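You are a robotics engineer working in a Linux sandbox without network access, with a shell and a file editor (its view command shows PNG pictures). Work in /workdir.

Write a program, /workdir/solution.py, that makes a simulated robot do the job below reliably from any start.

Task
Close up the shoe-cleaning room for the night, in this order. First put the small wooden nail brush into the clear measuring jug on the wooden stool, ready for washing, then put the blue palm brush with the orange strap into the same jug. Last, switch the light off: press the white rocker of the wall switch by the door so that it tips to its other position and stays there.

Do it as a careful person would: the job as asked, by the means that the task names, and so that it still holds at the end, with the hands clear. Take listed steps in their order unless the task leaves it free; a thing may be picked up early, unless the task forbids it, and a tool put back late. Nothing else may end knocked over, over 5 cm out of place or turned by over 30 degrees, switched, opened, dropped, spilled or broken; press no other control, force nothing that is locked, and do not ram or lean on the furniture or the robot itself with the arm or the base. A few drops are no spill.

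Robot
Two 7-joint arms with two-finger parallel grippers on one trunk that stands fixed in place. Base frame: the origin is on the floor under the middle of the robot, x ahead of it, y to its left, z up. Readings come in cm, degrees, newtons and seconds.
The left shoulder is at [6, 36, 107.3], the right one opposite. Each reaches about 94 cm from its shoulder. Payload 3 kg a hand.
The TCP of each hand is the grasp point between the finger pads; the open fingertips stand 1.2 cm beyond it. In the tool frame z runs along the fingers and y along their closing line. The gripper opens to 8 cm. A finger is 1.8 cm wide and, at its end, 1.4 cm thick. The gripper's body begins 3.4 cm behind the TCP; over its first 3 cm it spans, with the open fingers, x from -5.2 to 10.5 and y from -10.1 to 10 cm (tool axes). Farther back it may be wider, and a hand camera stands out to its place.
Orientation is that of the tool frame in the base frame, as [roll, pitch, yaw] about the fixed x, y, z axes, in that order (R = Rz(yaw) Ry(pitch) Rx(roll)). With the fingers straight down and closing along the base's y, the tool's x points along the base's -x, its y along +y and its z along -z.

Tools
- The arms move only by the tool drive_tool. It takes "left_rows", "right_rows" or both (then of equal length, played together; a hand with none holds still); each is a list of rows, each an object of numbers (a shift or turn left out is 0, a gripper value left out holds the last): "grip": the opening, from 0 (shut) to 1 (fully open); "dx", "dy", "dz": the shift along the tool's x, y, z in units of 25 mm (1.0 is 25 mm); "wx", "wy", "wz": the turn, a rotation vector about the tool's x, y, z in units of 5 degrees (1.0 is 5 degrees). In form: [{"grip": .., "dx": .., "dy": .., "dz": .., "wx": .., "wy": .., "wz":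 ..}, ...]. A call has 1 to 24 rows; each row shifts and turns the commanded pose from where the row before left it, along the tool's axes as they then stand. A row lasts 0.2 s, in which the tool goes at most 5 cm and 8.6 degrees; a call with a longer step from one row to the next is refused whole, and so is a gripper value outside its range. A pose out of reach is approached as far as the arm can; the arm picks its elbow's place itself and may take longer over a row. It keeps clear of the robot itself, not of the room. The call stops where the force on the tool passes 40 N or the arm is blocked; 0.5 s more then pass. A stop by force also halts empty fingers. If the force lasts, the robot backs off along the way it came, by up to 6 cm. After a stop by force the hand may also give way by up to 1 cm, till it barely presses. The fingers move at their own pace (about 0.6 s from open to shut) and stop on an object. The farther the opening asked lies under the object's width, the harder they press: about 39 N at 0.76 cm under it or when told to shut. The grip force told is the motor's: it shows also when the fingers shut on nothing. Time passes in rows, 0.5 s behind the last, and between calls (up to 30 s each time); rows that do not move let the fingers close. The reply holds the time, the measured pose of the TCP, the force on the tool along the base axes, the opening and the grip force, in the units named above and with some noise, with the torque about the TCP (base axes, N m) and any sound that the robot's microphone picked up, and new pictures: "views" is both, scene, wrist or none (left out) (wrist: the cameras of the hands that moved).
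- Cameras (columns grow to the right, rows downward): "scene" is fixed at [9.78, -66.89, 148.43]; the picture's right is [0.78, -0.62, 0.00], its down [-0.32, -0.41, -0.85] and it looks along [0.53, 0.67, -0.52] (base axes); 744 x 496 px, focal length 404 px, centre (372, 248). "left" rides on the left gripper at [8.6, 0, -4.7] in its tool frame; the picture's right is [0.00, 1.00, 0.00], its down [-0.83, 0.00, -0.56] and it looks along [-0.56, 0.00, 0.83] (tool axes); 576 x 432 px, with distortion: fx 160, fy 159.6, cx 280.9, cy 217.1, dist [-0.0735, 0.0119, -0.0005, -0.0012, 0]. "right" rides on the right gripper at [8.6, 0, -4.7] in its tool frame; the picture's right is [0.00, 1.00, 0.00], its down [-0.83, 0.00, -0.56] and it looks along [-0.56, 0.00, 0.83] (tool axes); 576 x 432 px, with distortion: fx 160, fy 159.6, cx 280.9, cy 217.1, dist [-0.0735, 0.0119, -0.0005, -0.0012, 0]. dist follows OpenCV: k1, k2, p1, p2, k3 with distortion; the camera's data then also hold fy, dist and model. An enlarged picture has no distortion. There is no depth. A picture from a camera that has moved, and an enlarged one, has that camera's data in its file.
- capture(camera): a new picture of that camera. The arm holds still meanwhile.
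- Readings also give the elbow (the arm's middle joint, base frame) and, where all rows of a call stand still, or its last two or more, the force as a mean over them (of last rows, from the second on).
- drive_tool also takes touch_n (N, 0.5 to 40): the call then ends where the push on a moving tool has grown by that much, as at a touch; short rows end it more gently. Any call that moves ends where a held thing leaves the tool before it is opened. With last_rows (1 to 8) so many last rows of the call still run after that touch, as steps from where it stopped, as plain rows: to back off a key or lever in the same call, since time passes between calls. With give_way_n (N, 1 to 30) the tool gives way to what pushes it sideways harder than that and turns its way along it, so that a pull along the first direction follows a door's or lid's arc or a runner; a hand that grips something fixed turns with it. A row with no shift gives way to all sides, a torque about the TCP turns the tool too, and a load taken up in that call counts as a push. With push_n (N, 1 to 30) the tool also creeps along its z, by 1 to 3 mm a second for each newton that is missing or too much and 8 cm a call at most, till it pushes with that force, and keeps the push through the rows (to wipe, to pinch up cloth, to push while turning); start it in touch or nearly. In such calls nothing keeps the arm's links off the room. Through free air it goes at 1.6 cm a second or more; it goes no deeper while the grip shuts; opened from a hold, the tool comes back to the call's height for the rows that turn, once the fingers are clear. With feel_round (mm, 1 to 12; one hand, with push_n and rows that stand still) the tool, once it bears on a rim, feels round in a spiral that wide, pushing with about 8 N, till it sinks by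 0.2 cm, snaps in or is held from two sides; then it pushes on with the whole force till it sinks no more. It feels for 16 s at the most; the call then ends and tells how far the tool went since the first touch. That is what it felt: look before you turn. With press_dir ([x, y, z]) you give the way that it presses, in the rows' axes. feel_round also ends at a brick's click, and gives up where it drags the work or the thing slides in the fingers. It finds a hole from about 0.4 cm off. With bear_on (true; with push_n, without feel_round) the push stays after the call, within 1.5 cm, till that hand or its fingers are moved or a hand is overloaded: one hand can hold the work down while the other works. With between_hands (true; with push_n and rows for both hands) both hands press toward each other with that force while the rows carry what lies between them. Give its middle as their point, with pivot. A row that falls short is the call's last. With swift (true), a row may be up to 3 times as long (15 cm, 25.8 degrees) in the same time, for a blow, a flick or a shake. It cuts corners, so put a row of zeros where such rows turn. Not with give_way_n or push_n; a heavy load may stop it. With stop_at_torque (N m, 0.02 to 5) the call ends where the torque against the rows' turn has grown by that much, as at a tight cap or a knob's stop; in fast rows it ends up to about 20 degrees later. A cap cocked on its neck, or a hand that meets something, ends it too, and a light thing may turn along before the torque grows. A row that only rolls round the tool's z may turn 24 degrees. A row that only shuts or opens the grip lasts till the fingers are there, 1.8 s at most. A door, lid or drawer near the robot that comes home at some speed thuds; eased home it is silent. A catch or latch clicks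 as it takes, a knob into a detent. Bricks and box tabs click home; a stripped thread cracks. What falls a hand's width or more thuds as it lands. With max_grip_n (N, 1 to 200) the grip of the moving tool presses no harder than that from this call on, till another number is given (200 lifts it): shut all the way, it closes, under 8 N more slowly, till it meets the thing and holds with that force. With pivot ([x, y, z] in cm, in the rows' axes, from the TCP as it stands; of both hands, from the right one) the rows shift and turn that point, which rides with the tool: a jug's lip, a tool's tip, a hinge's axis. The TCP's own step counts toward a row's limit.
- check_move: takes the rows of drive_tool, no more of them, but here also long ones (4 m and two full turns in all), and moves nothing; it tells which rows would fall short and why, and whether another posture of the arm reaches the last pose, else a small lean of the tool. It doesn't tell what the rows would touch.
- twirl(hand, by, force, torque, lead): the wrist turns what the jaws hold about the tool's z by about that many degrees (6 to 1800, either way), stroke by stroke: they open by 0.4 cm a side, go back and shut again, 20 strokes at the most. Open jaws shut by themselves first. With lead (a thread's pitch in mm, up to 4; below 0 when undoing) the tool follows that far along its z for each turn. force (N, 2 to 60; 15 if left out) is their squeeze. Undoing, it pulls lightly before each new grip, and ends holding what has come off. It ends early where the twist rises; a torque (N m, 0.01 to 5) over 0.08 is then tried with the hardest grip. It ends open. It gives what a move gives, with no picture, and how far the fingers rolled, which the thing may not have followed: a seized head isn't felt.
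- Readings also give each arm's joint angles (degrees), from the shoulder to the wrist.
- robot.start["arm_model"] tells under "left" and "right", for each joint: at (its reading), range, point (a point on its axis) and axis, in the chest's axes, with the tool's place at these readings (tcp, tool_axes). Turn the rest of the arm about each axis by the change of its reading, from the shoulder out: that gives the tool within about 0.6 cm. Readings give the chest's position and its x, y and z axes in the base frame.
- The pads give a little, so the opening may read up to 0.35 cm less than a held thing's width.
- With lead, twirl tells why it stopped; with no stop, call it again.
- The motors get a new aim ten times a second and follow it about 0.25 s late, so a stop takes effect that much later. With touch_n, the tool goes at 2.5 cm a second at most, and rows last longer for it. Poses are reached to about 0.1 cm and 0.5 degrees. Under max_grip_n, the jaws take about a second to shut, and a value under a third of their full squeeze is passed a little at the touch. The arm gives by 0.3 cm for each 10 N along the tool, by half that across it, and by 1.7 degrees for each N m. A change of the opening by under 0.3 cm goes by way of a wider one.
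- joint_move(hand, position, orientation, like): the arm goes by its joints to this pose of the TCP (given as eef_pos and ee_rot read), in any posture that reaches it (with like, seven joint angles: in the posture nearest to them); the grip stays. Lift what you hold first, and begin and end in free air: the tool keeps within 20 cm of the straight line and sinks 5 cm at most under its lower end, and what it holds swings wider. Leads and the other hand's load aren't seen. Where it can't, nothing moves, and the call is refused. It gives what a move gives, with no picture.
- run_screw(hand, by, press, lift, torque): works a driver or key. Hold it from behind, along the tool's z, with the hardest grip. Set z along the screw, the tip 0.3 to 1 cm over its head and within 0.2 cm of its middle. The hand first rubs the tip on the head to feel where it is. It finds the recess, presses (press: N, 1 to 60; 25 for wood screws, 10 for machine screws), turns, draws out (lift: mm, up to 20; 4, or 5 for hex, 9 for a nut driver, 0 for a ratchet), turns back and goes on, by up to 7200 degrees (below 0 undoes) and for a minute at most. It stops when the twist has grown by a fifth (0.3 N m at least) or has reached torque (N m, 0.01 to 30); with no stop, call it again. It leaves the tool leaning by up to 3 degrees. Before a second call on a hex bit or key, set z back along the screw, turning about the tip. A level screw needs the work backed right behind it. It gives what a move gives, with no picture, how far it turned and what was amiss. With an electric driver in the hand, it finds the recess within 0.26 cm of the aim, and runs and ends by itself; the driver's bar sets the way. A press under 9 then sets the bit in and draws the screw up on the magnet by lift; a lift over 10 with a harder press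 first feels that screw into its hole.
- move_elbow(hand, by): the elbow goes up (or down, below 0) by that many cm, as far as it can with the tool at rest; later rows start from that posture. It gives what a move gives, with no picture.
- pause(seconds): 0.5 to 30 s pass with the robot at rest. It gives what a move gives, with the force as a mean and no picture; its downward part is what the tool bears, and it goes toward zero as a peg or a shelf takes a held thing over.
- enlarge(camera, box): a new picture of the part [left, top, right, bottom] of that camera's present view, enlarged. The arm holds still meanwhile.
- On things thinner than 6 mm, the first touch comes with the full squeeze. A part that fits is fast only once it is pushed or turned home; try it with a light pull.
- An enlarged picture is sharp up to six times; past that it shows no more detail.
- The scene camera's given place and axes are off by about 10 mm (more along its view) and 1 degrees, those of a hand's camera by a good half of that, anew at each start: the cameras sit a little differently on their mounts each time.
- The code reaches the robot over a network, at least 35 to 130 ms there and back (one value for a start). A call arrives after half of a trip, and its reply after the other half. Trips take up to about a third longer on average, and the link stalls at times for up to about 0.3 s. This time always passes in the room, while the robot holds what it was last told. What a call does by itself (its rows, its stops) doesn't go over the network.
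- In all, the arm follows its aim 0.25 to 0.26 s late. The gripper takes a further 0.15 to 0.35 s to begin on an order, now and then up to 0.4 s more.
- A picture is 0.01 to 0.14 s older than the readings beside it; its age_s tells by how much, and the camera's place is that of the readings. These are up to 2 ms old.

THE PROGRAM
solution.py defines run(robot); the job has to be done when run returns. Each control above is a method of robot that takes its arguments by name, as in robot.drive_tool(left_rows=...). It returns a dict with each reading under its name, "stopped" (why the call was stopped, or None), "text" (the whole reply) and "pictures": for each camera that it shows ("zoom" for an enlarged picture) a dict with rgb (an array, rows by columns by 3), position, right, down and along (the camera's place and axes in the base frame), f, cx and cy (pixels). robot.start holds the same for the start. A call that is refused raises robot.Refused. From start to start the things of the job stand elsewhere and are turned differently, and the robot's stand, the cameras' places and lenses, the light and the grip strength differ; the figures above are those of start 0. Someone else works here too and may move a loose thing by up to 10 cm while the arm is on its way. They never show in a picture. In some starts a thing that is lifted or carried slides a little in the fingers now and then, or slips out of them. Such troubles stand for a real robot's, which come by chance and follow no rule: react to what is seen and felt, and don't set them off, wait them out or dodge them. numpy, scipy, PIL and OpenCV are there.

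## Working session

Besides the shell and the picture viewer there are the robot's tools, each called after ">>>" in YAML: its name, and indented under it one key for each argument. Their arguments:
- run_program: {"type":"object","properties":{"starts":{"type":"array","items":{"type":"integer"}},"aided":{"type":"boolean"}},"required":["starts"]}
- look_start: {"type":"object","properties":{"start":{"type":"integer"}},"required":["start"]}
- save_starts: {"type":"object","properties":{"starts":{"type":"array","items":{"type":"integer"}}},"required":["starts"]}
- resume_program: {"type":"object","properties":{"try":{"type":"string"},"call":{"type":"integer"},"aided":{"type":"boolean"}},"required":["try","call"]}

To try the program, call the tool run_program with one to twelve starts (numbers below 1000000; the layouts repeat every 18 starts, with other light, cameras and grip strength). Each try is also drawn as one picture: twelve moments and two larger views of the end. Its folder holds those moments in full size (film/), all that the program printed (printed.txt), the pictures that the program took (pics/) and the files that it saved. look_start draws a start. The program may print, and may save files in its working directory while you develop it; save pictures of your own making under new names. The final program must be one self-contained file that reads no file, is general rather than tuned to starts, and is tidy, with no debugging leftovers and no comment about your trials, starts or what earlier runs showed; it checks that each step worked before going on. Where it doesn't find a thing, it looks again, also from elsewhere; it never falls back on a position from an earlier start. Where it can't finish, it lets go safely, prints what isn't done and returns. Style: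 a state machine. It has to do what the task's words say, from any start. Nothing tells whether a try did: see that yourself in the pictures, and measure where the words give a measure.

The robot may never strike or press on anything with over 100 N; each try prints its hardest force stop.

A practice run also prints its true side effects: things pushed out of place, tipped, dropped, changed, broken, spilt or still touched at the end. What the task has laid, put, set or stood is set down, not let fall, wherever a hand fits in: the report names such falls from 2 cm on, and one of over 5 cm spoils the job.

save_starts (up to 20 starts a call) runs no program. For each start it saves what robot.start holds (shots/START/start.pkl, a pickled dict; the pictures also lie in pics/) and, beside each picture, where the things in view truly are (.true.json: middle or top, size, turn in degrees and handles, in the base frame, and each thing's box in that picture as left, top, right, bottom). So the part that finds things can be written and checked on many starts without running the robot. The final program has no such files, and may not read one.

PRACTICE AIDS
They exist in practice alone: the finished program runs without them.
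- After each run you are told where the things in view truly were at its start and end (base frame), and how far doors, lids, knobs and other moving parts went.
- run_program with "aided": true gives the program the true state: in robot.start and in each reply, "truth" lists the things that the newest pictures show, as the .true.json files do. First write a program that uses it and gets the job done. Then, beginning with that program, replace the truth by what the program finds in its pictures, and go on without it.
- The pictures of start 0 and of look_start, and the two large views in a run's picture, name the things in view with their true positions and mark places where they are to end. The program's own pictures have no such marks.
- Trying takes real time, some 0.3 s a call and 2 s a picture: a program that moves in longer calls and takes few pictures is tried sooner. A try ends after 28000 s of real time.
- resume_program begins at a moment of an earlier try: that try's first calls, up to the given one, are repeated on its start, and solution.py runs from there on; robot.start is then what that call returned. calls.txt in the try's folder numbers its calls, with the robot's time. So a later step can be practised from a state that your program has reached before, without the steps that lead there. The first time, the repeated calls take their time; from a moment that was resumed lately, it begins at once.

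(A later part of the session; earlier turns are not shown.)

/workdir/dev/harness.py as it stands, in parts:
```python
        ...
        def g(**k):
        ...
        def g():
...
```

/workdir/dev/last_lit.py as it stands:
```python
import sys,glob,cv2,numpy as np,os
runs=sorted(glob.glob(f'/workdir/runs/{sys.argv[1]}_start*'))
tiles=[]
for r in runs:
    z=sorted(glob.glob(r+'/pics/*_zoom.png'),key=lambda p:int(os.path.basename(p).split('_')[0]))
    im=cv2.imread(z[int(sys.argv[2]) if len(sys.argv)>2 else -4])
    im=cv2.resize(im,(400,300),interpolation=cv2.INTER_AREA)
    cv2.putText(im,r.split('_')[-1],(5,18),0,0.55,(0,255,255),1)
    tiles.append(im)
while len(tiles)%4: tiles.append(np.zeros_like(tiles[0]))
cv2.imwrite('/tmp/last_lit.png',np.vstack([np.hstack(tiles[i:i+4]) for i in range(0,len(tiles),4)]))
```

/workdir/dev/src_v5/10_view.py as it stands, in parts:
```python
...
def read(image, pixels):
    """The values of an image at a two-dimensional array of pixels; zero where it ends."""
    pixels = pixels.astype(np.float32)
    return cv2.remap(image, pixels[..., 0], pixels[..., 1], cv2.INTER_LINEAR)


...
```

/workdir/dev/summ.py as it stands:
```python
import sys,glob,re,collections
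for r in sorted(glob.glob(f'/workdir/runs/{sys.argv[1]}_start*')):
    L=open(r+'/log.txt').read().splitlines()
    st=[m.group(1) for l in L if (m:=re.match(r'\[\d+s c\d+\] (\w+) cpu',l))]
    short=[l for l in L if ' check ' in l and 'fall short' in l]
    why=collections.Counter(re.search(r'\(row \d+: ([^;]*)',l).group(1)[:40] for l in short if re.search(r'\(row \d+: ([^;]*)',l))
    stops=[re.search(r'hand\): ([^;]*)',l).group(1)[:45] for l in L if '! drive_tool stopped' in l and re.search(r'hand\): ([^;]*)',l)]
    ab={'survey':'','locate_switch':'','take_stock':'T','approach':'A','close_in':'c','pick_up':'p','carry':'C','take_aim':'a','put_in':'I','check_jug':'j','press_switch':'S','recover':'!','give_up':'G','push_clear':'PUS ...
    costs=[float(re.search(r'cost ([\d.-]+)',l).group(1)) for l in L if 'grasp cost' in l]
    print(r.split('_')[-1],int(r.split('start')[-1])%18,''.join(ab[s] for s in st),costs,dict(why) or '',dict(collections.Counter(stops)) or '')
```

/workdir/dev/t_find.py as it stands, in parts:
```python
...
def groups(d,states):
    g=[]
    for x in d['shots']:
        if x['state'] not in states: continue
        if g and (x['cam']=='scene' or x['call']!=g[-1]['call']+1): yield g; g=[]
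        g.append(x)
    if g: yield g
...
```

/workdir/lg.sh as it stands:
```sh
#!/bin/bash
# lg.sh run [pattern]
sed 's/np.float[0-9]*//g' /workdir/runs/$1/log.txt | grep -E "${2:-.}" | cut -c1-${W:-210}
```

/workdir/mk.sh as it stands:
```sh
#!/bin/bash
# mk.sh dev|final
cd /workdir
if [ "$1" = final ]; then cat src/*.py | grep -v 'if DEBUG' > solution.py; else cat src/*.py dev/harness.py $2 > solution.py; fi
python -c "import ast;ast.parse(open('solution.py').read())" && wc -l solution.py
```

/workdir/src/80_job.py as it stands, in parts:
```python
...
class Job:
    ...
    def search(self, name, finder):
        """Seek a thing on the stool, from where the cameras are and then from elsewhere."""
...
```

>>> run_program:
  starts: [200,201,202,203,204,205,206,207,208,209,210,211]
  aided: true

```text
start 200: the program ran to its end; ended at 173 s after 156 calls; force stops 0; side effects: none; picture: runs/036_start200/film.png
truly, at the start (base frame, cm): nail brush middle [37.6, 3.6, 51.7], turned 8.0 degrees; measuring jug middle [64.5, -4.3, 57.2], turned -89.0 degrees; blue palm brush middle [38.1, 15.4, 51.4], turned -12.0 degrees; light switch rocker middle [88.6, -15.0, 119.3], turned to 7.0 degrees (shut -7.0, open 7.0)
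truly, at the end (base frame, cm): nail brush middle [64.3, -2.5, 52.1], turned 33.0 degrees; measuring jug middle [64.5, -4.3, 57.2], turned -89.0 degrees; blue palm brush middle [64.4, -2.8, 55.2], turned -19.0 degrees; light switch rocker middle [88.6, -15.0, 119.3], turned to -6.9 degrees (shut -7.0, open 7.0)
truly, parts that move: light switch rocker turns from -7 (shut) to 7 (open) degrees: 7 at the start, -6.9 to 7 on the way, -6.9 at the end
Done: both brushes are in the jug and the light is off.

start 201: the program ran to its end; ended at 156 s after 152 calls; force stops 0; side effects: none; picture: runs/036_start201/film.png
truly, at the start (base frame, cm): nail brush middle [46.6, -29.2, 51.7], turned -98.0 degrees; measuring jug middle [74.3, -0.9, 57.2], turned 20.0 degrees; blue palm brush middle [53.2, -2.1, 51.4], turned 113.0 degrees; light switch rocker middle [83.6, -20.0, 119.3], turned to 7.0 degrees (shut -7.0, open 7.0)
truly, at the end (base frame, cm): nail brush middle [72.8, -1.4, 52.1], turned -136.0 degrees; measuring jug middle [74.2, -0.9, 57.2], turned 20.0 degrees; blue palm brush middle [73.0, -1.4, 55.2], turned 42.0 degrees; light switch rocker middle [83.6, -20.0, 119.3], turned to -6.9 degrees (shut -7.0, open 7.0)
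truly, parts that move: light switch rocker turns from -7 (shut) to 7 (open) degrees: 7 at the start, -6.9 to 7 on the way, -6.9 at the end
Done: both brushes are in the jug and the light is off.

start 202: the program ran to its end; ended at 178 s after 172 calls; force stops 0; side effects: none; picture: runs/036_start202/film.png
truly, at the start (base frame, cm): nail brush middle [47.7, -22.0, 51.7], turned 10.0 degrees; measuring jug middle [57.1, 9.7, 57.2], turned 11.0 degrees; blue palm brush middle [32.5, 12.5, 51.4], turned -62.0 degrees; light switch rocker middle [88.6, -15.0, 119.3], turned to 7.0 degrees (shut -7.0, open 7.0)
truly, at the end (base frame, cm): nail brush middle [55.7, 9.3, 52.1], turned 25.0 degrees; measuring jug middle [57.1, 9.7, 57.2], turned 11.0 degrees; blue palm brush middle [55.4, 9.7, 55.2], turned -78.0 degrees; light switch rocker middle [88.6, -15.0, 119.3], turned to -6.9 degrees (shut -7.0, open 7.0)
truly, parts that move: light switch rocker turns from -7 (shut) to 7 (open) degrees: 7 at the start, -6.9 to 7 on the way, -6.9 at the end
Done: both brushes are in the jug and the light is off.

start 203: the program ran to its end; ended at 185 s after 176 calls; force stops 0; side effects: none; picture: runs/036_start203/film.png
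truly, at the start (base frame, cm): nail brush middle [42.5, -27.0, 51.7], turned -117.0 degrees; measuring jug middle [56.5, 2.1, 57.2], turned 142.0 degrees; blue palm brush middle [28.2, -1.7, 51.4], turned 7.0 degrees; light switch rocker middle [78.6, -20.0, 119.3], turned to 7.0 degrees (shut -7.0, open 7.0)
truly, at the end (base frame, cm): nail brush middle [57.8, 1.2, 52.1], turned -100.0 degrees; measuring jug middle [56.5, 2.1, 57.2], turned 142.0 degrees; blue palm brush middle [57.6, 1.1, 55.2], turned 26.0 degrees; light switch rocker middle [78.6, -20.0, 119.3], turned to -6.9 degrees (shut -7.0, open 7.0)
truly, parts that move: light switch rocker turns from -7 (shut) to 7 (open) degrees: 7 at the start, -6.9 to 7 on the way, -6.9 at the end
Done: both brushes are in the jug and the light is off.

start 204: the program ran to its end; ended at 169 s after 176 calls; force stops 0; side effects: none; picture: runs/036_start204/film.png
truly, at the start (base frame, cm): nail brush middle [51.0, -9.4, 51.7], turned -29.0 degrees; measuring jug middle [35.4, 2.9, 57.2], turned 72.0 degrees; blue palm brush middle [60.9, 17.3, 51.4], turned 74.0 degrees; light switch rocker middle [78.6, -15.0, 119.3], turned to 7.0 degrees (shut -7.0, open 7.0)
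truly, at the end (base frame, cm): nail brush middle [34.9, 1.5, 52.1], turned -8.0 degrees; measuring jug middle [35.4, 2.9, 57.2], turned 72.0 degrees; blue palm brush middle [34.8, 1.4, 55.2], turned 39.0 degrees; light switch rocker middle [78.6, -15.0, 119.3], turned to -6.9 degrees (shut -7.0, open 7.0)
truly, parts that move: light switch rocker turns from -7 (shut) to 7 (open) degrees: 7 at the start, -6.9 to 7 on the way, -6.9 at the end
Done: both brushes are in the jug and the light is off.

start 205: the program ran to its end; ended at 168 s after 153 calls; force stops 0; side effects: none; picture: runs/036_start205/film.png
truly, at the start (base frame, cm): nail brush middle [72.5, -19.9, 51.7], turned -147.0 degrees; measuring jug middle [74.2, 9.5, 57.2], turned 100.0 degrees; blue palm brush middle [77.5, 30.0, 51.4], turned 113.0 degrees; light switch rocker middle [83.6, -15.0, 119.3], turned to 7.0 degrees (shut -7.0, open 7.0)
truly, at the end (base frame, cm): nail brush middle [74.5, 8.0, 52.1], turned -151.0 degrees; measuring jug middle [74.2, 9.5, 57.2], turned 100.0 degrees; blue palm brush middle [74.4, 8.1, 55.2], turned 123.0 degrees; light switch rocker middle [83.6, -15.0, 119.3], turned to -6.9 degrees (shut -7.0, open 7.0)
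truly, parts that move: light switch rocker turns from -7 (shut) to 7 (open) degrees: 7 at the start, -6.9 to 7 on the way, -6.9 at the end
Done: both brushes are in the jug and the light is off.

start 206: the program ran to its end; ended at 161 s after 153 calls; force stops 0; side effects: none; picture: runs/036_start206/film.png
truly, at the start (base frame, cm): nail brush middle [53.1, -23.9, 51.7], turned -50.0 degrees; measuring jug middle [63.5, 2.3, 57.2], turned 89.0 degrees; blue palm brush middle [62.2, 24.1, 51.4], turned 115.0 degrees; light switch rocker middle [83.6, -15.0, 119.3], turned to 7.0 degrees (shut -7.0, open 7.0)
truly, at the end (base frame, cm): nail brush middle [63.4, 0.7, 52.1], turned -27.0 degrees; measuring jug middle [63.5, 2.3, 57.2], turned 89.0 degrees; blue palm brush middle [63.5, 0.5, 55.2], turned 88.0 degrees; light switch rocker middle [83.6, -15.0, 119.3], turned to -6.9 degrees (shut -7.0, open 7.0)
truly, parts that move: light switch rocker turns from -7 (shut) to 7 (open) degrees: 7 at the start, -6.9 to 7 on the way, -6.9 at the end
Done: both brushes are in the jug and the light is off.

start 207: the program ran to its end; ended at 194 s after 185 calls; force stops 0; side effects: none; picture: runs/036_start207/film.png
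truly, at the start (base frame, cm): nail brush middle [45.2, -32.8, 51.7], turned -29.0 degrees; measuring jug middle [49.7, 16.1, 57.2], turned 60.0 degrees; blue palm brush middle [34.3, 14.6, 51.4], turned 129.0 degrees; light switch rocker middle [83.6, -20.0, 119.3], turned to 7.0 degrees (shut -7.0, open 7.0)
truly, at the end (base frame, cm): nail brush middle [49.0, 14.9, 52.1], turned 20.0 degrees; measuring jug middle [49.7, 16.1, 57.2], turned 60.0 degrees; blue palm brush middle [49.0, 14.8, 55.2], turned 119.0 degrees; light switch rocker middle [83.6, -20.0, 119.3], turned to -6.9 degrees (shut -7.0, open 7.0)
truly, parts that move: light switch rocker turns from -7 (shut) to 7 (open) degrees: 7 at the start, -6.9 to 7 on the way, -6.9 at the end
carry: the right hand did not get there: stopped in row 7 (right hand): the held thing left the tool; the commanded pose is now the measured one
Done: both brushes are in the jug and the light is off.

start 208: the program ran to its end; ended at 164 s after 151 calls; force stops 0; side effects: none; picture: runs/036_start208/film.png
truly, at the start (base frame, cm): nail brush middle [61.0, -10.2, 51.7], turned -92.0 degrees; measuring jug middle [49.0, 21.3, 57.2], turned 163.0 degrees; blue palm brush middle [44.3, 6.4, 51.4], turned 25.0 degrees; light switch rocker middle [83.6, -15.0, 119.3], turned to 7.0 degrees (shut -7.0, open 7.0)
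truly, at the end (base frame, cm): nail brush middle [50.6, 21.0, 52.1], turned -70.0 degrees; measuring jug middle [49.0, 21.3, 57.2], turned 163.0 degrees; blue palm brush middle [50.3, 20.7, 55.2], turned 35.0 degrees; light switch rocker middle [83.6, -15.0, 119.3], turned to -6.9 degrees (shut -7.0, open 7.0)
truly, parts that move: light switch rocker turns from -7 (shut) to 7 (open) degrees: 7 at the start, -6.9 to 7 on the way, -6.9 at the end
Done: both brushes are in the jug and the light is off.

start 209: the program ran to its end; ended at 192 s after 185 calls; force stops 0; side effects: none; picture: runs/036_start209/film.png
truly, at the start (base frame, cm): nail brush middle [45.6, -20.4, 51.7], turned -62.0 degrees; measuring jug middle [46.9, 2.7, 57.2], turned 118.0 degrees; blue palm brush middle [29.8, 12.1, 51.4], turned -115.0 degrees; light switch rocker middle [83.6, -10.0, 119.3], turned to 7.0 degrees (shut -7.0, open 7.0)
truly, at the end (base frame, cm): nail brush middle [47.5, 1.5, 52.7], turned -29.0 degrees; measuring jug middle [46.9, 2.7, 57.2], turned 118.0 degrees; blue palm brush middle [47.3, 1.7, 55.9], turned -129.0 degrees; light switch rocker middle [83.6, -10.0, 119.3], turned to -6.9 degrees (shut -7.0, open 7.0)
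truly, parts that move: light switch rocker turns from -7 (shut) to 7 (open) degrees: 7 at the start, -6.9 to 7 on the way, -6.9 at the end
carry: the right hand did not get there: stopped in row 11 (right hand): the held thing left the tool; the commanded pose is now the measured one
Done: both brushes are in the jug and the light is off.

start 210: the program ran to its end; ended at 254 s after 225 calls; force stops 0; side effects: none; picture: runs/036_start210/film.png
truly, at the start (base frame, cm): nail brush middle [28.1, -11.1, 51.7], turned -90.0 degrees; measuring jug middle [45.2, 9.2, 57.2], turned -1.0 degrees; blue palm brush middle [26.9, 19.5, 51.4], turned -41.0 degrees; light switch rocker middle [73.6, -20.0, 119.3], turned to 7.0 degrees (shut -7.0, open 7.0)
truly, at the end (base frame, cm): nail brush middle [43.8, 9.3, 52.8], turned -80.0 degrees; measuring jug middle [45.2, 9.2, 57.2], turned -1.0 degrees; blue palm brush middle [44.2, 9.6, 56.0], turned -24.0 degrees; light switch rocker middle [73.6, -20.0, 119.3], turned to -6.9 degrees (shut -7.0, open 7.0)
truly, parts that move: light switch rocker turns from -7 (shut) to 7 (open) degrees: 7 at the start, -6.9 to 7 on the way, -6.9 at the end
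carry: the left hand did not get there: stopped in row 21 (left hand): the held thing left the tool; the commanded pose is now the measured one
pick_up: the left hand did not get there: stopped in row 3 (left hand): the held thing left the tool; the commanded pose is now the measured one
Done: both brushes are in the jug and the light is off.

start 211: the program ran to its end; ended at 248 s after 256 calls; force stops 0; side effects: none; picture: runs/036_start211/film.png
truly, at the start (base frame, cm): nail brush middle [38.3, -28.3, 51.7], turned 174.0 degrees; measuring jug middle [42.6, 2.0, 57.2], turned 78.0 degrees; blue palm brush middle [61.9, 9.8, 51.4], turned -12.0 degrees; light switch rocker middle [73.6, -20.0, 119.3], turned to 7.0 degrees (shut -7.0, open 7.0)
truly, at the end (base frame, cm): nail brush middle [42.1, 0.9, 53.1], turned -6.0 degrees; measuring jug middle [42.5, 2.1, 57.2], turned 78.0 degrees; blue palm brush middle [42.2, 0.6, 56.4], turned -31.0 degrees; light switch rocker middle [73.6, -20.0, 119.3], turned to -6.9 degrees (shut -7.0, open 7.0)
truly, parts that move: light switch rocker turns from -7 (shut) to 7 (open) degrees: 7 at the start, -6.9 to 7 on the way, -6.9 at the end
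carry: the right hand did not get there: stopped in row 19 (right hand): the held thing left the tool; the commanded pose is now the measured one
carry: the right hand did not get there: stopped in row 10 (right hand): the held thing left the tool; the commanded pose is now the measured one
carry: the right hand did not get there: stopped in row 7 (right hand): the held thing left the tool; the commanded pose is now the measured one
Done: both brushes are in the jug and the light is off.
```

```bash
cd /workdir; python dev/summ.py 036; for s in 207 209 210 211; do echo == $s; W=150 ./lg.sh 036_start$s 'left the tool.*(thud|None) |take_stock cpu|nail brush \[|stool \[' | sed 's/stopped in row.*measured one//' | awk '/stool/ || /drive_tool/ {print; f=($0~/drive_tool/)} /take_stock/{g=f;next} g&&/nail brush/{print; g=0; f=0}'; done
```

```text
start200 2 TAcpCaIjTAcpCaIjTS [0.9, 0.8]  
start201 3 TAcpCaIjTAcpCaIjTS [1.8, 1.9]  
start202 4 TAcpCaIjTAcAcpCaIjTS [0.8, 0.9, 2.2]  
start203 5 TAcpCaIjTAcAcpCaIjTS [0.7, 1.5, 0.9]  
start204 6 TAcpCaIjTAcAcpCaIjTS [0.9, 0.9, 0.8]  
start205 7 TAcpCaIjTAcpCaIjTS [5.1, 9.1]  
start206 8 TAcpCaIjTAcpCaIjTS [0.9, 0.8]  
start207 9 TAcpCaIjTAcpC!TAcpCaIjTS [0.8, 2.1, 1.9]  {'the held thing left the tool': 1}
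start208 10 TAcpCaIjTAcpCaIjTS [0.9, 1.0]  
start209 11 TAcpC!TAcpCaIjTAcpCaIjTS [0.8, 3.2, 3.4]  {'the held thing left the tool': 1}
start210 12 TAcpC!TAcpCaIjTAcp!TAcpCaIjTS [5.2, 4.8, 8.5, 7.6]  {'the held thing left the tool': 2}
start211 13 TAcpC!TAcpC!TAcpC!TAcpCaIjTAcpCaIjTS [0.9, 4.9, 6.8, 4.5, 0.9]  {'the held thing left the tool': 3}
== 207
[24s c17]      stool [ 28.25 -38.75] [72.25 23.25] 49.86934017794891
[115s c107]    ! drive_tool  None {'right': ([3
== 209
[24s c17]      stool [ 19.75 -28.25] [63.25 33.25] 49.90108124933002
[66s c57]    ! drive_tool  thud {'right': ([46
[74s c69]      nail brush [ 40.1  -23.55  50.74] 119 up -1.0 err [ 0.1  -0.15] -0.8 true z 51.7 180
== 210
[24s c17]      stool [ 18.75 -37.75] [62.75 23.25] 50.3007530165163
[70s c57]    ! drive_tool  thud {'left': ([41.8
[78s c69]      nail brush [31.42 -9.03 51.15] 118 up -1.0 err [ 0.02 -0.03] 1.5 true z 51.7 180
[155s c140]    ! drive_tool  None {'left': ([25.
== 211
[23s c17]      stool [ 24.25 -38.25] [68.25 23.25] 50.013238070524885
[64s c57]    ! drive_tool  thud {'right': ([41
[70s c69]      nail brush [ 41.84 -13.73  52.55] -8 up 1.0 err [0.04 0.07] -0.1 true z 51.7 0
[97s c91]    ! drive_tool  None {'right': ([44
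[104s c103]      nail brush [ 44.93 -14.82  50.96] -7 up -1.0 err [ 0.03 -0.32] 3.8 true z 51.7 180
[128s c125]    ! drive_tool  None {'right': ([4
[135s c137]      nail brush [ 46.53 -14.71  50.94] -16 up -1.0 err [ 0.03 -0.21] 4.1 true z 51.7 180
```

```bash
cd /workdir && cat > dev/slips.py <<'E'
import glob,re,numpy as np
rows=[]
for r in sorted(glob.glob('/workdir/runs/*_start*')):
    try: L=open(r+'/log.txt').read().splitlines()
    except: continue
    st=None
    for i,l in enumerate(L):
        m=re.search(r'stool \[(.*?)\] \[(.*?)\]',l)
        if m: st=[np.array(g.split(),float) for g in m.groups()]
        m=re.search(r"left the tool.*\{'(\w+)': \(\[(.*?)\]",l)
        if m and '! drive_tool' in l and st:
            p=np.array(m.group(2).split(','),float)
            if p[2]<58: continue
            # brush held before
            land=None
            for k in L[i:i+80]:
                mm=re.search(r'\] +(nail|palm) brush \[(.*?)\]',k)
                if 'take_stock cpu' in k: land='go'
                if land=='go' and mm: land=(mm.group(1),np.array(mm.group(2).split(),float)); break
            if isinstance(land,tuple):
                ins=lambda q: min((q[:2]-st[0]).min(),(st[1]-q[:2]).min())
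                print(r.split('/')[-1],land[0],'hand z',round(p[2]),'inset',round(ins(p),1),'-> moved',round(np.linalg.norm(land[1][:2]-p[:2]),1),'inset',round(ins(land[1]),1))
            else: print(r.split('/')[-1],'no landing',p)
E
python dev/slips.py
```

```text
011_start7 nail hand z 58 inset 7.6 -> moved 0.2 inset 7.5
011_start7 nail hand z 70 inset 8.3 -> moved 3.2 inset 7.1
019_start45 nail hand z 70 inset 17.9 -> moved 10.9 inset 20.0
019_start48 nail hand z 70 inset 16.5 -> moved 4.8 inset 14.6
020_start55 palm hand z 72 inset 19.8 -> moved 5.9 inset 16.4
020_start71 nail hand z 70 inset 11.7 -> moved 0.2 inset 11.6
020_start71 nail hand z 70 inset 21.6 -> moved 11.4 inset 16.6
021_start70 nail hand z 72 inset 20.4 -> moved 5.7 inset 20.5
022_start54 palm hand z 70 inset 9.9 -> moved 3.6 inset 9.8
022_start60 palm hand z 70 inset 14.6 -> moved 9.3 inset 8.1
026_start55 nail hand z 70 inset 17.9 -> moved 1.5 inset 18.4
026_start55 palm hand z 70 inset 19.3 -> moved 14.6 inset 14.1
026_start67 nail hand z 71 inset 9.4 -> moved 0.5 inset 9.5
026_start67 nail hand z 71 inset 9.7 -> moved 4.4 inset 7.8
026_start67 palm hand z 73 inset 9.0 -> moved 9.2 inset 11.3
026_start71 palm hand z 70 inset 11.9 -> moved 0.7 inset 12.0
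027_start82 nail hand z 70 inset 19.7 -> moved 2.8 inset 18.0
028_start115 nail hand z 71 inset 19.1 -> moved 7.1 inset 16.1
028_start87 nail hand z 70 inset 17.3 -> moved 10.7 inset 19.9
028_start90 palm hand z 70 inset 19.2 -> moved 11.1 inset 12.5
028_start97 nail hand z 71 inset 9.8 -> moved 3.0 inset 8.3
029_start101 nail hand z 70 inset 16.8 -> moved 7.5 inset 10.9
029_start101 nail hand z 69 inset 11.8 -> moved 10.4 inset 12.4
036_start207 palm hand z 69 inset 5.6 -> moved 1.3 inset 4.5
036_start209 nail hand z 70 inset 16.6 -> moved 15.1 inset 4.7
036_start210 nail hand z 72 inset 16.0 -> moved 19.4 inset 12.7
036_start211 nail hand z 71 inset 16.8 -> moved 8.3 inset 17.6
036_start211 nail hand z 74 inset 20.3 -> moved 0.8 inset 20.7
036_start211 nail hand z 69 inset 20.5 -> moved 1.3 inset 21.7
```

```bash
cd /workdir && cp -r src dev/src_v6 && ./mk.sh final && cp solution.py dev/solution_final_v6.py && grep -cE "DEBUG|LOG|LAST|VERBOSE|truth|open\(|pickle" solution.py; awk 'length>120' solution.py | wc -l; diff dev/solution_final_v5.py solution.py; md5sum solution.py
```

```text
1570 solution.py
0
0
1249c1249,1250
<     def reach_over(self, arm, pose, opening):
---
>     def clear_way(self, arm, pose):
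>         """Get the other hand out of this one's way; gives this one's waypoints down to the pose."""
1251,1252c1252,1256
<         self.travel(arm, pose)
<         arm.set_opening(opening)
---
>         return self.room.route(arm, arm.aim, pose, OPEN_HAND) + [pose]
> 
>     def reach_over(self, pose, opening):
>         self.travel(self.arm, pose)
>         self.arm.set_opening(opening)
1401c1405
<             there = room.route(arm, arm.aim, grasp.pose, OPEN_HAND) + [grasp.pose]
---
>             there = self.clear_way(arm, grasp.pose)
1412c1416
<         self.reach_over(self.grasp.arm, self.grasp.pose, self.grasp.opening)
---
>         self.reach_over(self.grasp.pose, self.grasp.opening)
1422,1423c1426
<             push.arm,
<             room.route(push.arm, push.arm.aim, push.pose, OPEN_HAND) + [push.pose, shifted(push.pose, push.shift)]))
---
>             push.arm, self.clear_way(push.arm, push.pose) + [shifted(push.pose, push.shift)]))
1426c1429
<         self.reach_over(push.arm, push.pose, FULL_OPENING)
---
>         self.reach_over(push.pose, FULL_OPENING)
40531ed276e45ebcc86da621e54b5949  solution.py
```

>>> run_program:
  starts: [2016,2017,2018,2019,2020,2021,2022,2023,2024,2025,2026,2027]
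  aided: false

```text
start 2016: the program ran to its end; ended at 175 s after 154 calls; force stops 0; side effects: none; picture: runs/037_start2016/film.png
truly, at the start (base frame, cm): nail brush middle [52.1, -20.2, 51.7], turned -80.0 degrees; measuring jug middle [66.4, -15.0, 57.2], turned -154.0 degrees; blue palm brush middle [71.6, 24.7, 51.4], turned -15.0 degrees; light switch rocker middle [83.6, -15.0, 119.3], turned to 7.0 degrees (shut -7.0, open 7.0)
truly, at the end (base frame, cm): nail brush middle [67.7, -15.0, 52.1], turned -95.0 degrees; measuring jug middle [66.4, -15.6, 57.2], turned -155.0 degrees; blue palm brush middle [68.4, -14.8, 55.2], turned -42.0 degrees; light switch rocker middle [83.6, -15.0, 119.3], turned to -6.9 degrees (shut -7.0, open 7.0)
truly, parts that move: light switch rocker turns from -7 (shut) to 7 (open) degrees: 7 at the start, -6.9 to 7 on the way, -6.9 at the end
Done: both brushes are in the jug and the light is off.

start 2017: the program ran to its end; ended at 170 s after 172 calls; force stops 0; side effects: none; picture: runs/037_start2017/film.png
truly, at the start (base frame, cm): nail brush middle [48.0, -13.4, 51.7], turned 143.0 degrees; measuring jug middle [68.9, -15.1, 57.2], turned -5.0 degrees; blue palm brush middle [38.3, 20.3, 51.4], turned 110.0 degrees; light switch rocker middle [78.6, -20.0, 119.3], turned to 7.0 degrees (shut -7.0, open 7.0)
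truly, at the end (base frame, cm): nail brush middle [67.3, -15.1, 52.1], turned 138.0 degrees; measuring jug middle [68.9, -15.1, 57.2], turned -5.0 degrees; blue palm brush middle [67.4, -15.2, 55.2], turned 49.0 degrees; light switch rocker middle [78.6, -20.0, 119.3], turned to -6.9 degrees (shut -7.0, open 7.0)
truly, parts that move: light switch rocker turns from -7 (shut) to 7 (open) degrees: 7 at the start, -6.9 to 7 on the way, -6.9 at the end
Done: both brushes are in the jug and the light is off.

start 2018: the program ran to its end; ended at 154 s after 155 calls; force stops 0; side effects: none; picture: runs/037_start2018/film.png
truly, at the start (base frame, cm): nail brush middle [37.6, 3.6, 51.7], turned 8.0 degrees; measuring jug middle [64.5, -4.2, 57.2], turned -89.0 degrees; blue palm brush middle [38.1, 15.4, 51.4], turned -12.0 degrees; light switch rocker middle [88.6, -15.0, 119.3], turned to 7.0 degrees (shut -7.0, open 7.0)
truly, at the end (base frame, cm): nail brush middle [64.5, -2.8, 52.1], turned 28.0 degrees; measuring jug middle [64.5, -4.3, 57.2], turned -89.0 degrees; blue palm brush middle [64.7, -2.8, 55.2], turned -19.0 degrees; light switch rocker middle [88.6, -15.0, 119.3], turned to -6.9 degrees (shut -7.0, open 7.0)
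truly, parts that move: light switch rocker turns from -7 (shut) to 7 (open) degrees: 7 at the start, -6.9 to 7 on the way, -6.9 at the end
Done: both brushes are in the jug and the light is off.

start 2019: the program ran to its end; ended at 155 s after 155 calls; force stops 0; side effects: none; picture: runs/037_start2019/film.png
truly, at the start (base frame, cm): nail brush middle [46.6, -29.2, 51.7], turned -98.0 degrees; measuring jug middle [74.3, -0.9, 57.2], turned 20.0 degrees; blue palm brush middle [53.2, -2.1, 51.4], turned 113.0 degrees; light switch rocker middle [83.6, -20.0, 119.3], turned to 7.0 degrees (shut -7.0, open 7.0)
truly, at the end (base frame, cm): nail brush middle [72.9, -1.5, 52.1], turned -135.0 degrees; measuring jug middle [74.3, -0.9, 57.2], turned 20.0 degrees; blue palm brush middle [73.0, -1.4, 55.2], turned 42.0 degrees; light switch rocker middle [83.6, -20.0, 119.3], turned to -7.0 degrees (shut -7.0, open 7.0)
truly, parts that move: light switch rocker turns from -7 (shut) to 7 (open) degrees: 7 at the start, -7 to 7 on the way, -7 at the end
Done: both brushes are in the jug and the light is off.

start 2020: the program ran to its end; ended at 167 s after 171 calls; force stops 0; side effects: none; picture: runs/037_start2020/film.png
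truly, at the start (base frame, cm): nail brush middle [47.7, -22.0, 51.7], turned 10.0 degrees; measuring jug middle [57.1, 9.7, 57.2], turned 11.0 degrees; blue palm brush middle [32.5, 12.5, 51.4], turned -62.0 degrees; light switch rocker middle [88.6, -15.0, 119.3], turned to 7.0 degrees (shut -7.0, open 7.0)
truly, at the end (base frame, cm): nail brush middle [55.7, 9.6, 52.1], turned 26.0 degrees; measuring jug middle [57.2, 9.7, 57.2], turned 11.0 degrees; blue palm brush middle [55.8, 9.5, 55.2], turned -51.0 degrees; light switch rocker middle [88.6, -15.0, 119.3], turned to -6.9 degrees (shut -7.0, open 7.0)
truly, parts that move: light switch rocker turns from -7 (shut) to 7 (open) degrees: 7 at the start, -6.9 to 7 on the way, -6.9 at the end
Done: both brushes are in the jug and the light is off.

start 2021: the program ran to its end; ended at 211 s after 208 calls; force stops 0; side effects: none; picture: runs/037_start2021/film.png
truly, at the start (base frame, cm): nail brush middle [42.5, -27.0, 51.7], turned -117.0 degrees; measuring jug middle [56.5, 2.1, 57.2], turned 142.0 degrees; blue palm brush middle [28.2, -1.7, 51.4], turned 7.0 degrees; light switch rocker middle [78.6, -20.0, 119.3], turned to 7.0 degrees (shut -7.0, open 7.0)
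truly, at the end (base frame, cm): nail brush middle [57.6, 1.2, 53.0], turned -57.0 degrees; measuring jug middle [56.6, 2.1, 57.2], turned 142.0 degrees; blue palm brush middle [57.0, 0.8, 56.1], turned -7.0 degrees; light switch rocker middle [78.6, -20.0, 119.3], turned to -6.9 degrees (shut -7.0, open 7.0)
truly, parts that move: light switch rocker turns from -7 (shut) to 7 (open) degrees: 7 at the start, -6.9 to 7 on the way, -6.9 at the end
carry: the right hand did not get there: stopped in row 8 (right hand): the held thing left the tool; the commanded pose is now the measured one
Done: both brushes are in the jug and the light is off.

start 2022: the program ran to its end; ended at 162 s after 153 calls; force stops 0; side effects: none; picture: runs/037_start2022/film.png
truly, at the start (base frame, cm): nail brush middle [51.0, -9.4, 51.7], turned -29.0 degrees; measuring jug middle [35.4, 2.9, 57.2], turned 72.0 degrees; blue palm brush middle [60.9, 17.3, 51.4], turned 74.0 degrees; light switch rocker middle [78.6, -15.0, 119.3], turned to 7.0 degrees (shut -7.0, open 7.0)
truly, at the end (base frame, cm): nail brush middle [34.9, 1.4, 52.1], turned -8.0 degrees; measuring jug middle [35.4, 2.9, 57.2], turned 72.0 degrees; blue palm brush middle [34.9, 1.6, 55.2], turned 40.0 degrees; light switch rocker middle [78.6, -15.0, 119.3], turned to -6.9 degrees (shut -7.0, open 7.0)
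truly, parts that move: light switch rocker turns from -7 (shut) to 7 (open) degrees: 7 at the start, -6.9 to 7 on the way, -6.9 at the end
Done: both brushes are in the jug and the light is off.

start 2023: the program ran to its end; ended at 175 s after 172 calls; force stops 0; side effects: none; picture: runs/037_start2023/film.png
truly, at the start (base frame, cm): nail brush middle [72.5, -19.9, 51.7], turned -147.0 degrees; measuring jug middle [74.2, 9.5, 57.2], turned 100.0 degrees; blue palm brush middle [77.5, 30.0, 51.4], turned 113.0 degrees; light switch rocker middle [83.6, -15.0, 119.3], turned to 7.0 degrees (shut -7.0, open 7.0)
truly, at the end (base frame, cm): nail brush middle [74.5, 8.2, 52.1], turned -148.0 degrees; measuring jug middle [74.3, 9.6, 57.2], turned 100.0 degrees; blue palm brush middle [75.2, 7.5, 55.2], turned 149.0 degrees; light switch rocker middle [83.6, -15.0, 119.3], turned to -6.9 degrees (shut -7.0, open 7.0)
truly, parts that move: light switch rocker turns from -7 (shut) to 7 (open) degrees: 7 at the start, -6.9 to 7 on the way, -6.9 at the end
Done: both brushes are in the jug and the light is off.

start 2024: the program ran to its end; ended at 156 s after 153 calls; force stops 0; side effects: none; picture: runs/037_start2024/film.png
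truly, at the start (base frame, cm): nail brush middle [53.1, -23.9, 51.7], turned -50.0 degrees; measuring jug middle [63.5, 2.3, 57.2], turned 89.0 degrees; blue palm brush middle [62.2, 24.1, 51.4], turned 115.0 degrees; light switch rocker middle [83.6, -15.0, 119.3], turned to 7.0 degrees (shut -7.0, open 7.0)
truly, at the end (base frame, cm): nail brush middle [63.7, 1.1, 52.1], turned -34.0 degrees; measuring jug middle [63.5, 2.3, 57.2], turned 89.0 degrees; blue palm brush middle [63.4, 0.6, 55.2], turned 88.0 degrees; light switch rocker middle [83.6, -15.0, 119.3], turned to -6.9 degrees (shut -7.0, open 7.0)
truly, parts that move: light switch rocker turns from -7 (shut) to 7 (open) degrees: 7 at the start, -6.9 to 7 on the way, -6.9 at the end
Done: both brushes are in the jug and the light is off.

start 2025: the program ran to its end; ended at 232 s after 221 calls; force stops 0; side effects: none; picture: runs/037_start2025/film.png
truly, at the start (base frame, cm): nail brush middle [45.2, -32.8, 51.7], turned -29.0 degrees; measuring jug middle [49.7, 16.1, 57.2], turned 60.0 degrees; blue palm brush middle [34.3, 14.6, 51.4], turned 129.0 degrees; light switch rocker middle [83.6, -20.0, 119.3], turned to 7.0 degrees (shut -7.0, open 7.0)
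truly, at the end (base frame, cm): nail brush middle [49.0, 14.7, 52.1], turned 20.0 degrees; measuring jug middle [49.7, 16.1, 57.2], turned 60.0 degrees; blue palm brush middle [48.9, 14.9, 55.2], turned 112.0 degrees; light switch rocker middle [83.6, -20.0, 119.3], turned to -6.9 degrees (shut -7.0, open 7.0)
truly, parts that move: light switch rocker turns from -7 (shut) to 7 (open) degrees: 7 at the start, -6.9 to 7 on the way, -6.9 at the end
carry: the right hand did not get there: stopped in row 7 (right hand): the held thing left the tool; the commanded pose is now the measured one
pick_up: the palm brush is not in the fingers
Done: both brushes are in the jug and the light is off.

start 2026: the program ran to its end; ended at 159 s after 154 calls; force stops 0; side effects: none; picture: runs/037_start2026/film.png
truly, at the start (base frame, cm): nail brush middle [61.0, -10.2, 51.7], turned -92.0 degrees; measuring jug middle [49.0, 21.3, 57.2], turned 163.0 degrees; blue palm brush middle [44.3, 6.4, 51.4], turned 25.0 degrees; light switch rocker middle [83.6, -15.0, 119.3], turned to 7.0 degrees (shut -7.0, open 7.0)
truly, at the end (base frame, cm): nail brush middle [50.6, 20.9, 52.1], turned -69.0 degrees; measuring jug middle [49.0, 21.3, 57.2], turned 163.0 degrees; blue palm brush middle [50.3, 20.7, 55.2], turned 31.0 degrees; light switch rocker middle [83.6, -15.0, 119.3], turned to -6.9 degrees (shut -7.0, open 7.0)
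truly, parts that move: light switch rocker turns from -7 (shut) to 7 (open) degrees: 7 at the start, -6.9 to 7 on the way, -6.9 at the end
Done: both brushes are in the jug and the light is off.

start 2027: the program ran to its end; ended at 310 s after 315 calls; force stops 0; side effects: none; picture: runs/037_start2027/film.png
truly, at the start (base frame, cm): nail brush middle [45.6, -20.4, 51.7], turned -62.0 degrees; measuring jug middle [46.9, 2.7, 57.2], turned 118.0 degrees; blue palm brush middle [29.8, 12.1, 51.4], turned -115.0 degrees; light switch rocker middle [83.6, -10.0, 119.3], turned to 7.0 degrees (shut -7.0, open 7.0)
truly, at the end (base frame, cm): nail brush middle [47.1, 1.0, 52.1], turned -51.0 degrees; measuring jug middle [46.9, 2.7, 57.2], turned 118.0 degrees; blue palm brush middle [49.7, 2.9, 54.3], turned -108.0 degrees; light switch rocker middle [83.6, -10.0, 119.3], turned to -6.9 degrees (shut -7.0, open 7.0)
truly, parts that move: light switch rocker turns from -7 (shut) to 7 (open) degrees: 7 at the start, -6.9 to 7 on the way, -6.9 at the end
pick_up: the nail brush is not in the fingers
carry: the right hand did not get there: stopped in row 7 (right hand): the held thing left the tool; the commanded pose is now the measured one
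carry: the right hand did not get there: stopped in row 10 (right hand): the held thing left the tool; the commanded pose is now the measured one
carry: the right hand did not get there: stopped in row 8 (right hand): the held thing left the tool; the commanded pose is now the measured one
Done: both brushes are in the jug and the light is off.
```

```bash
cd /workdir; md5sum solution.py; python dev/last_lit.py 037 -2
```

```text
40531ed276e45ebcc86da621e54b5949  solution.py
```

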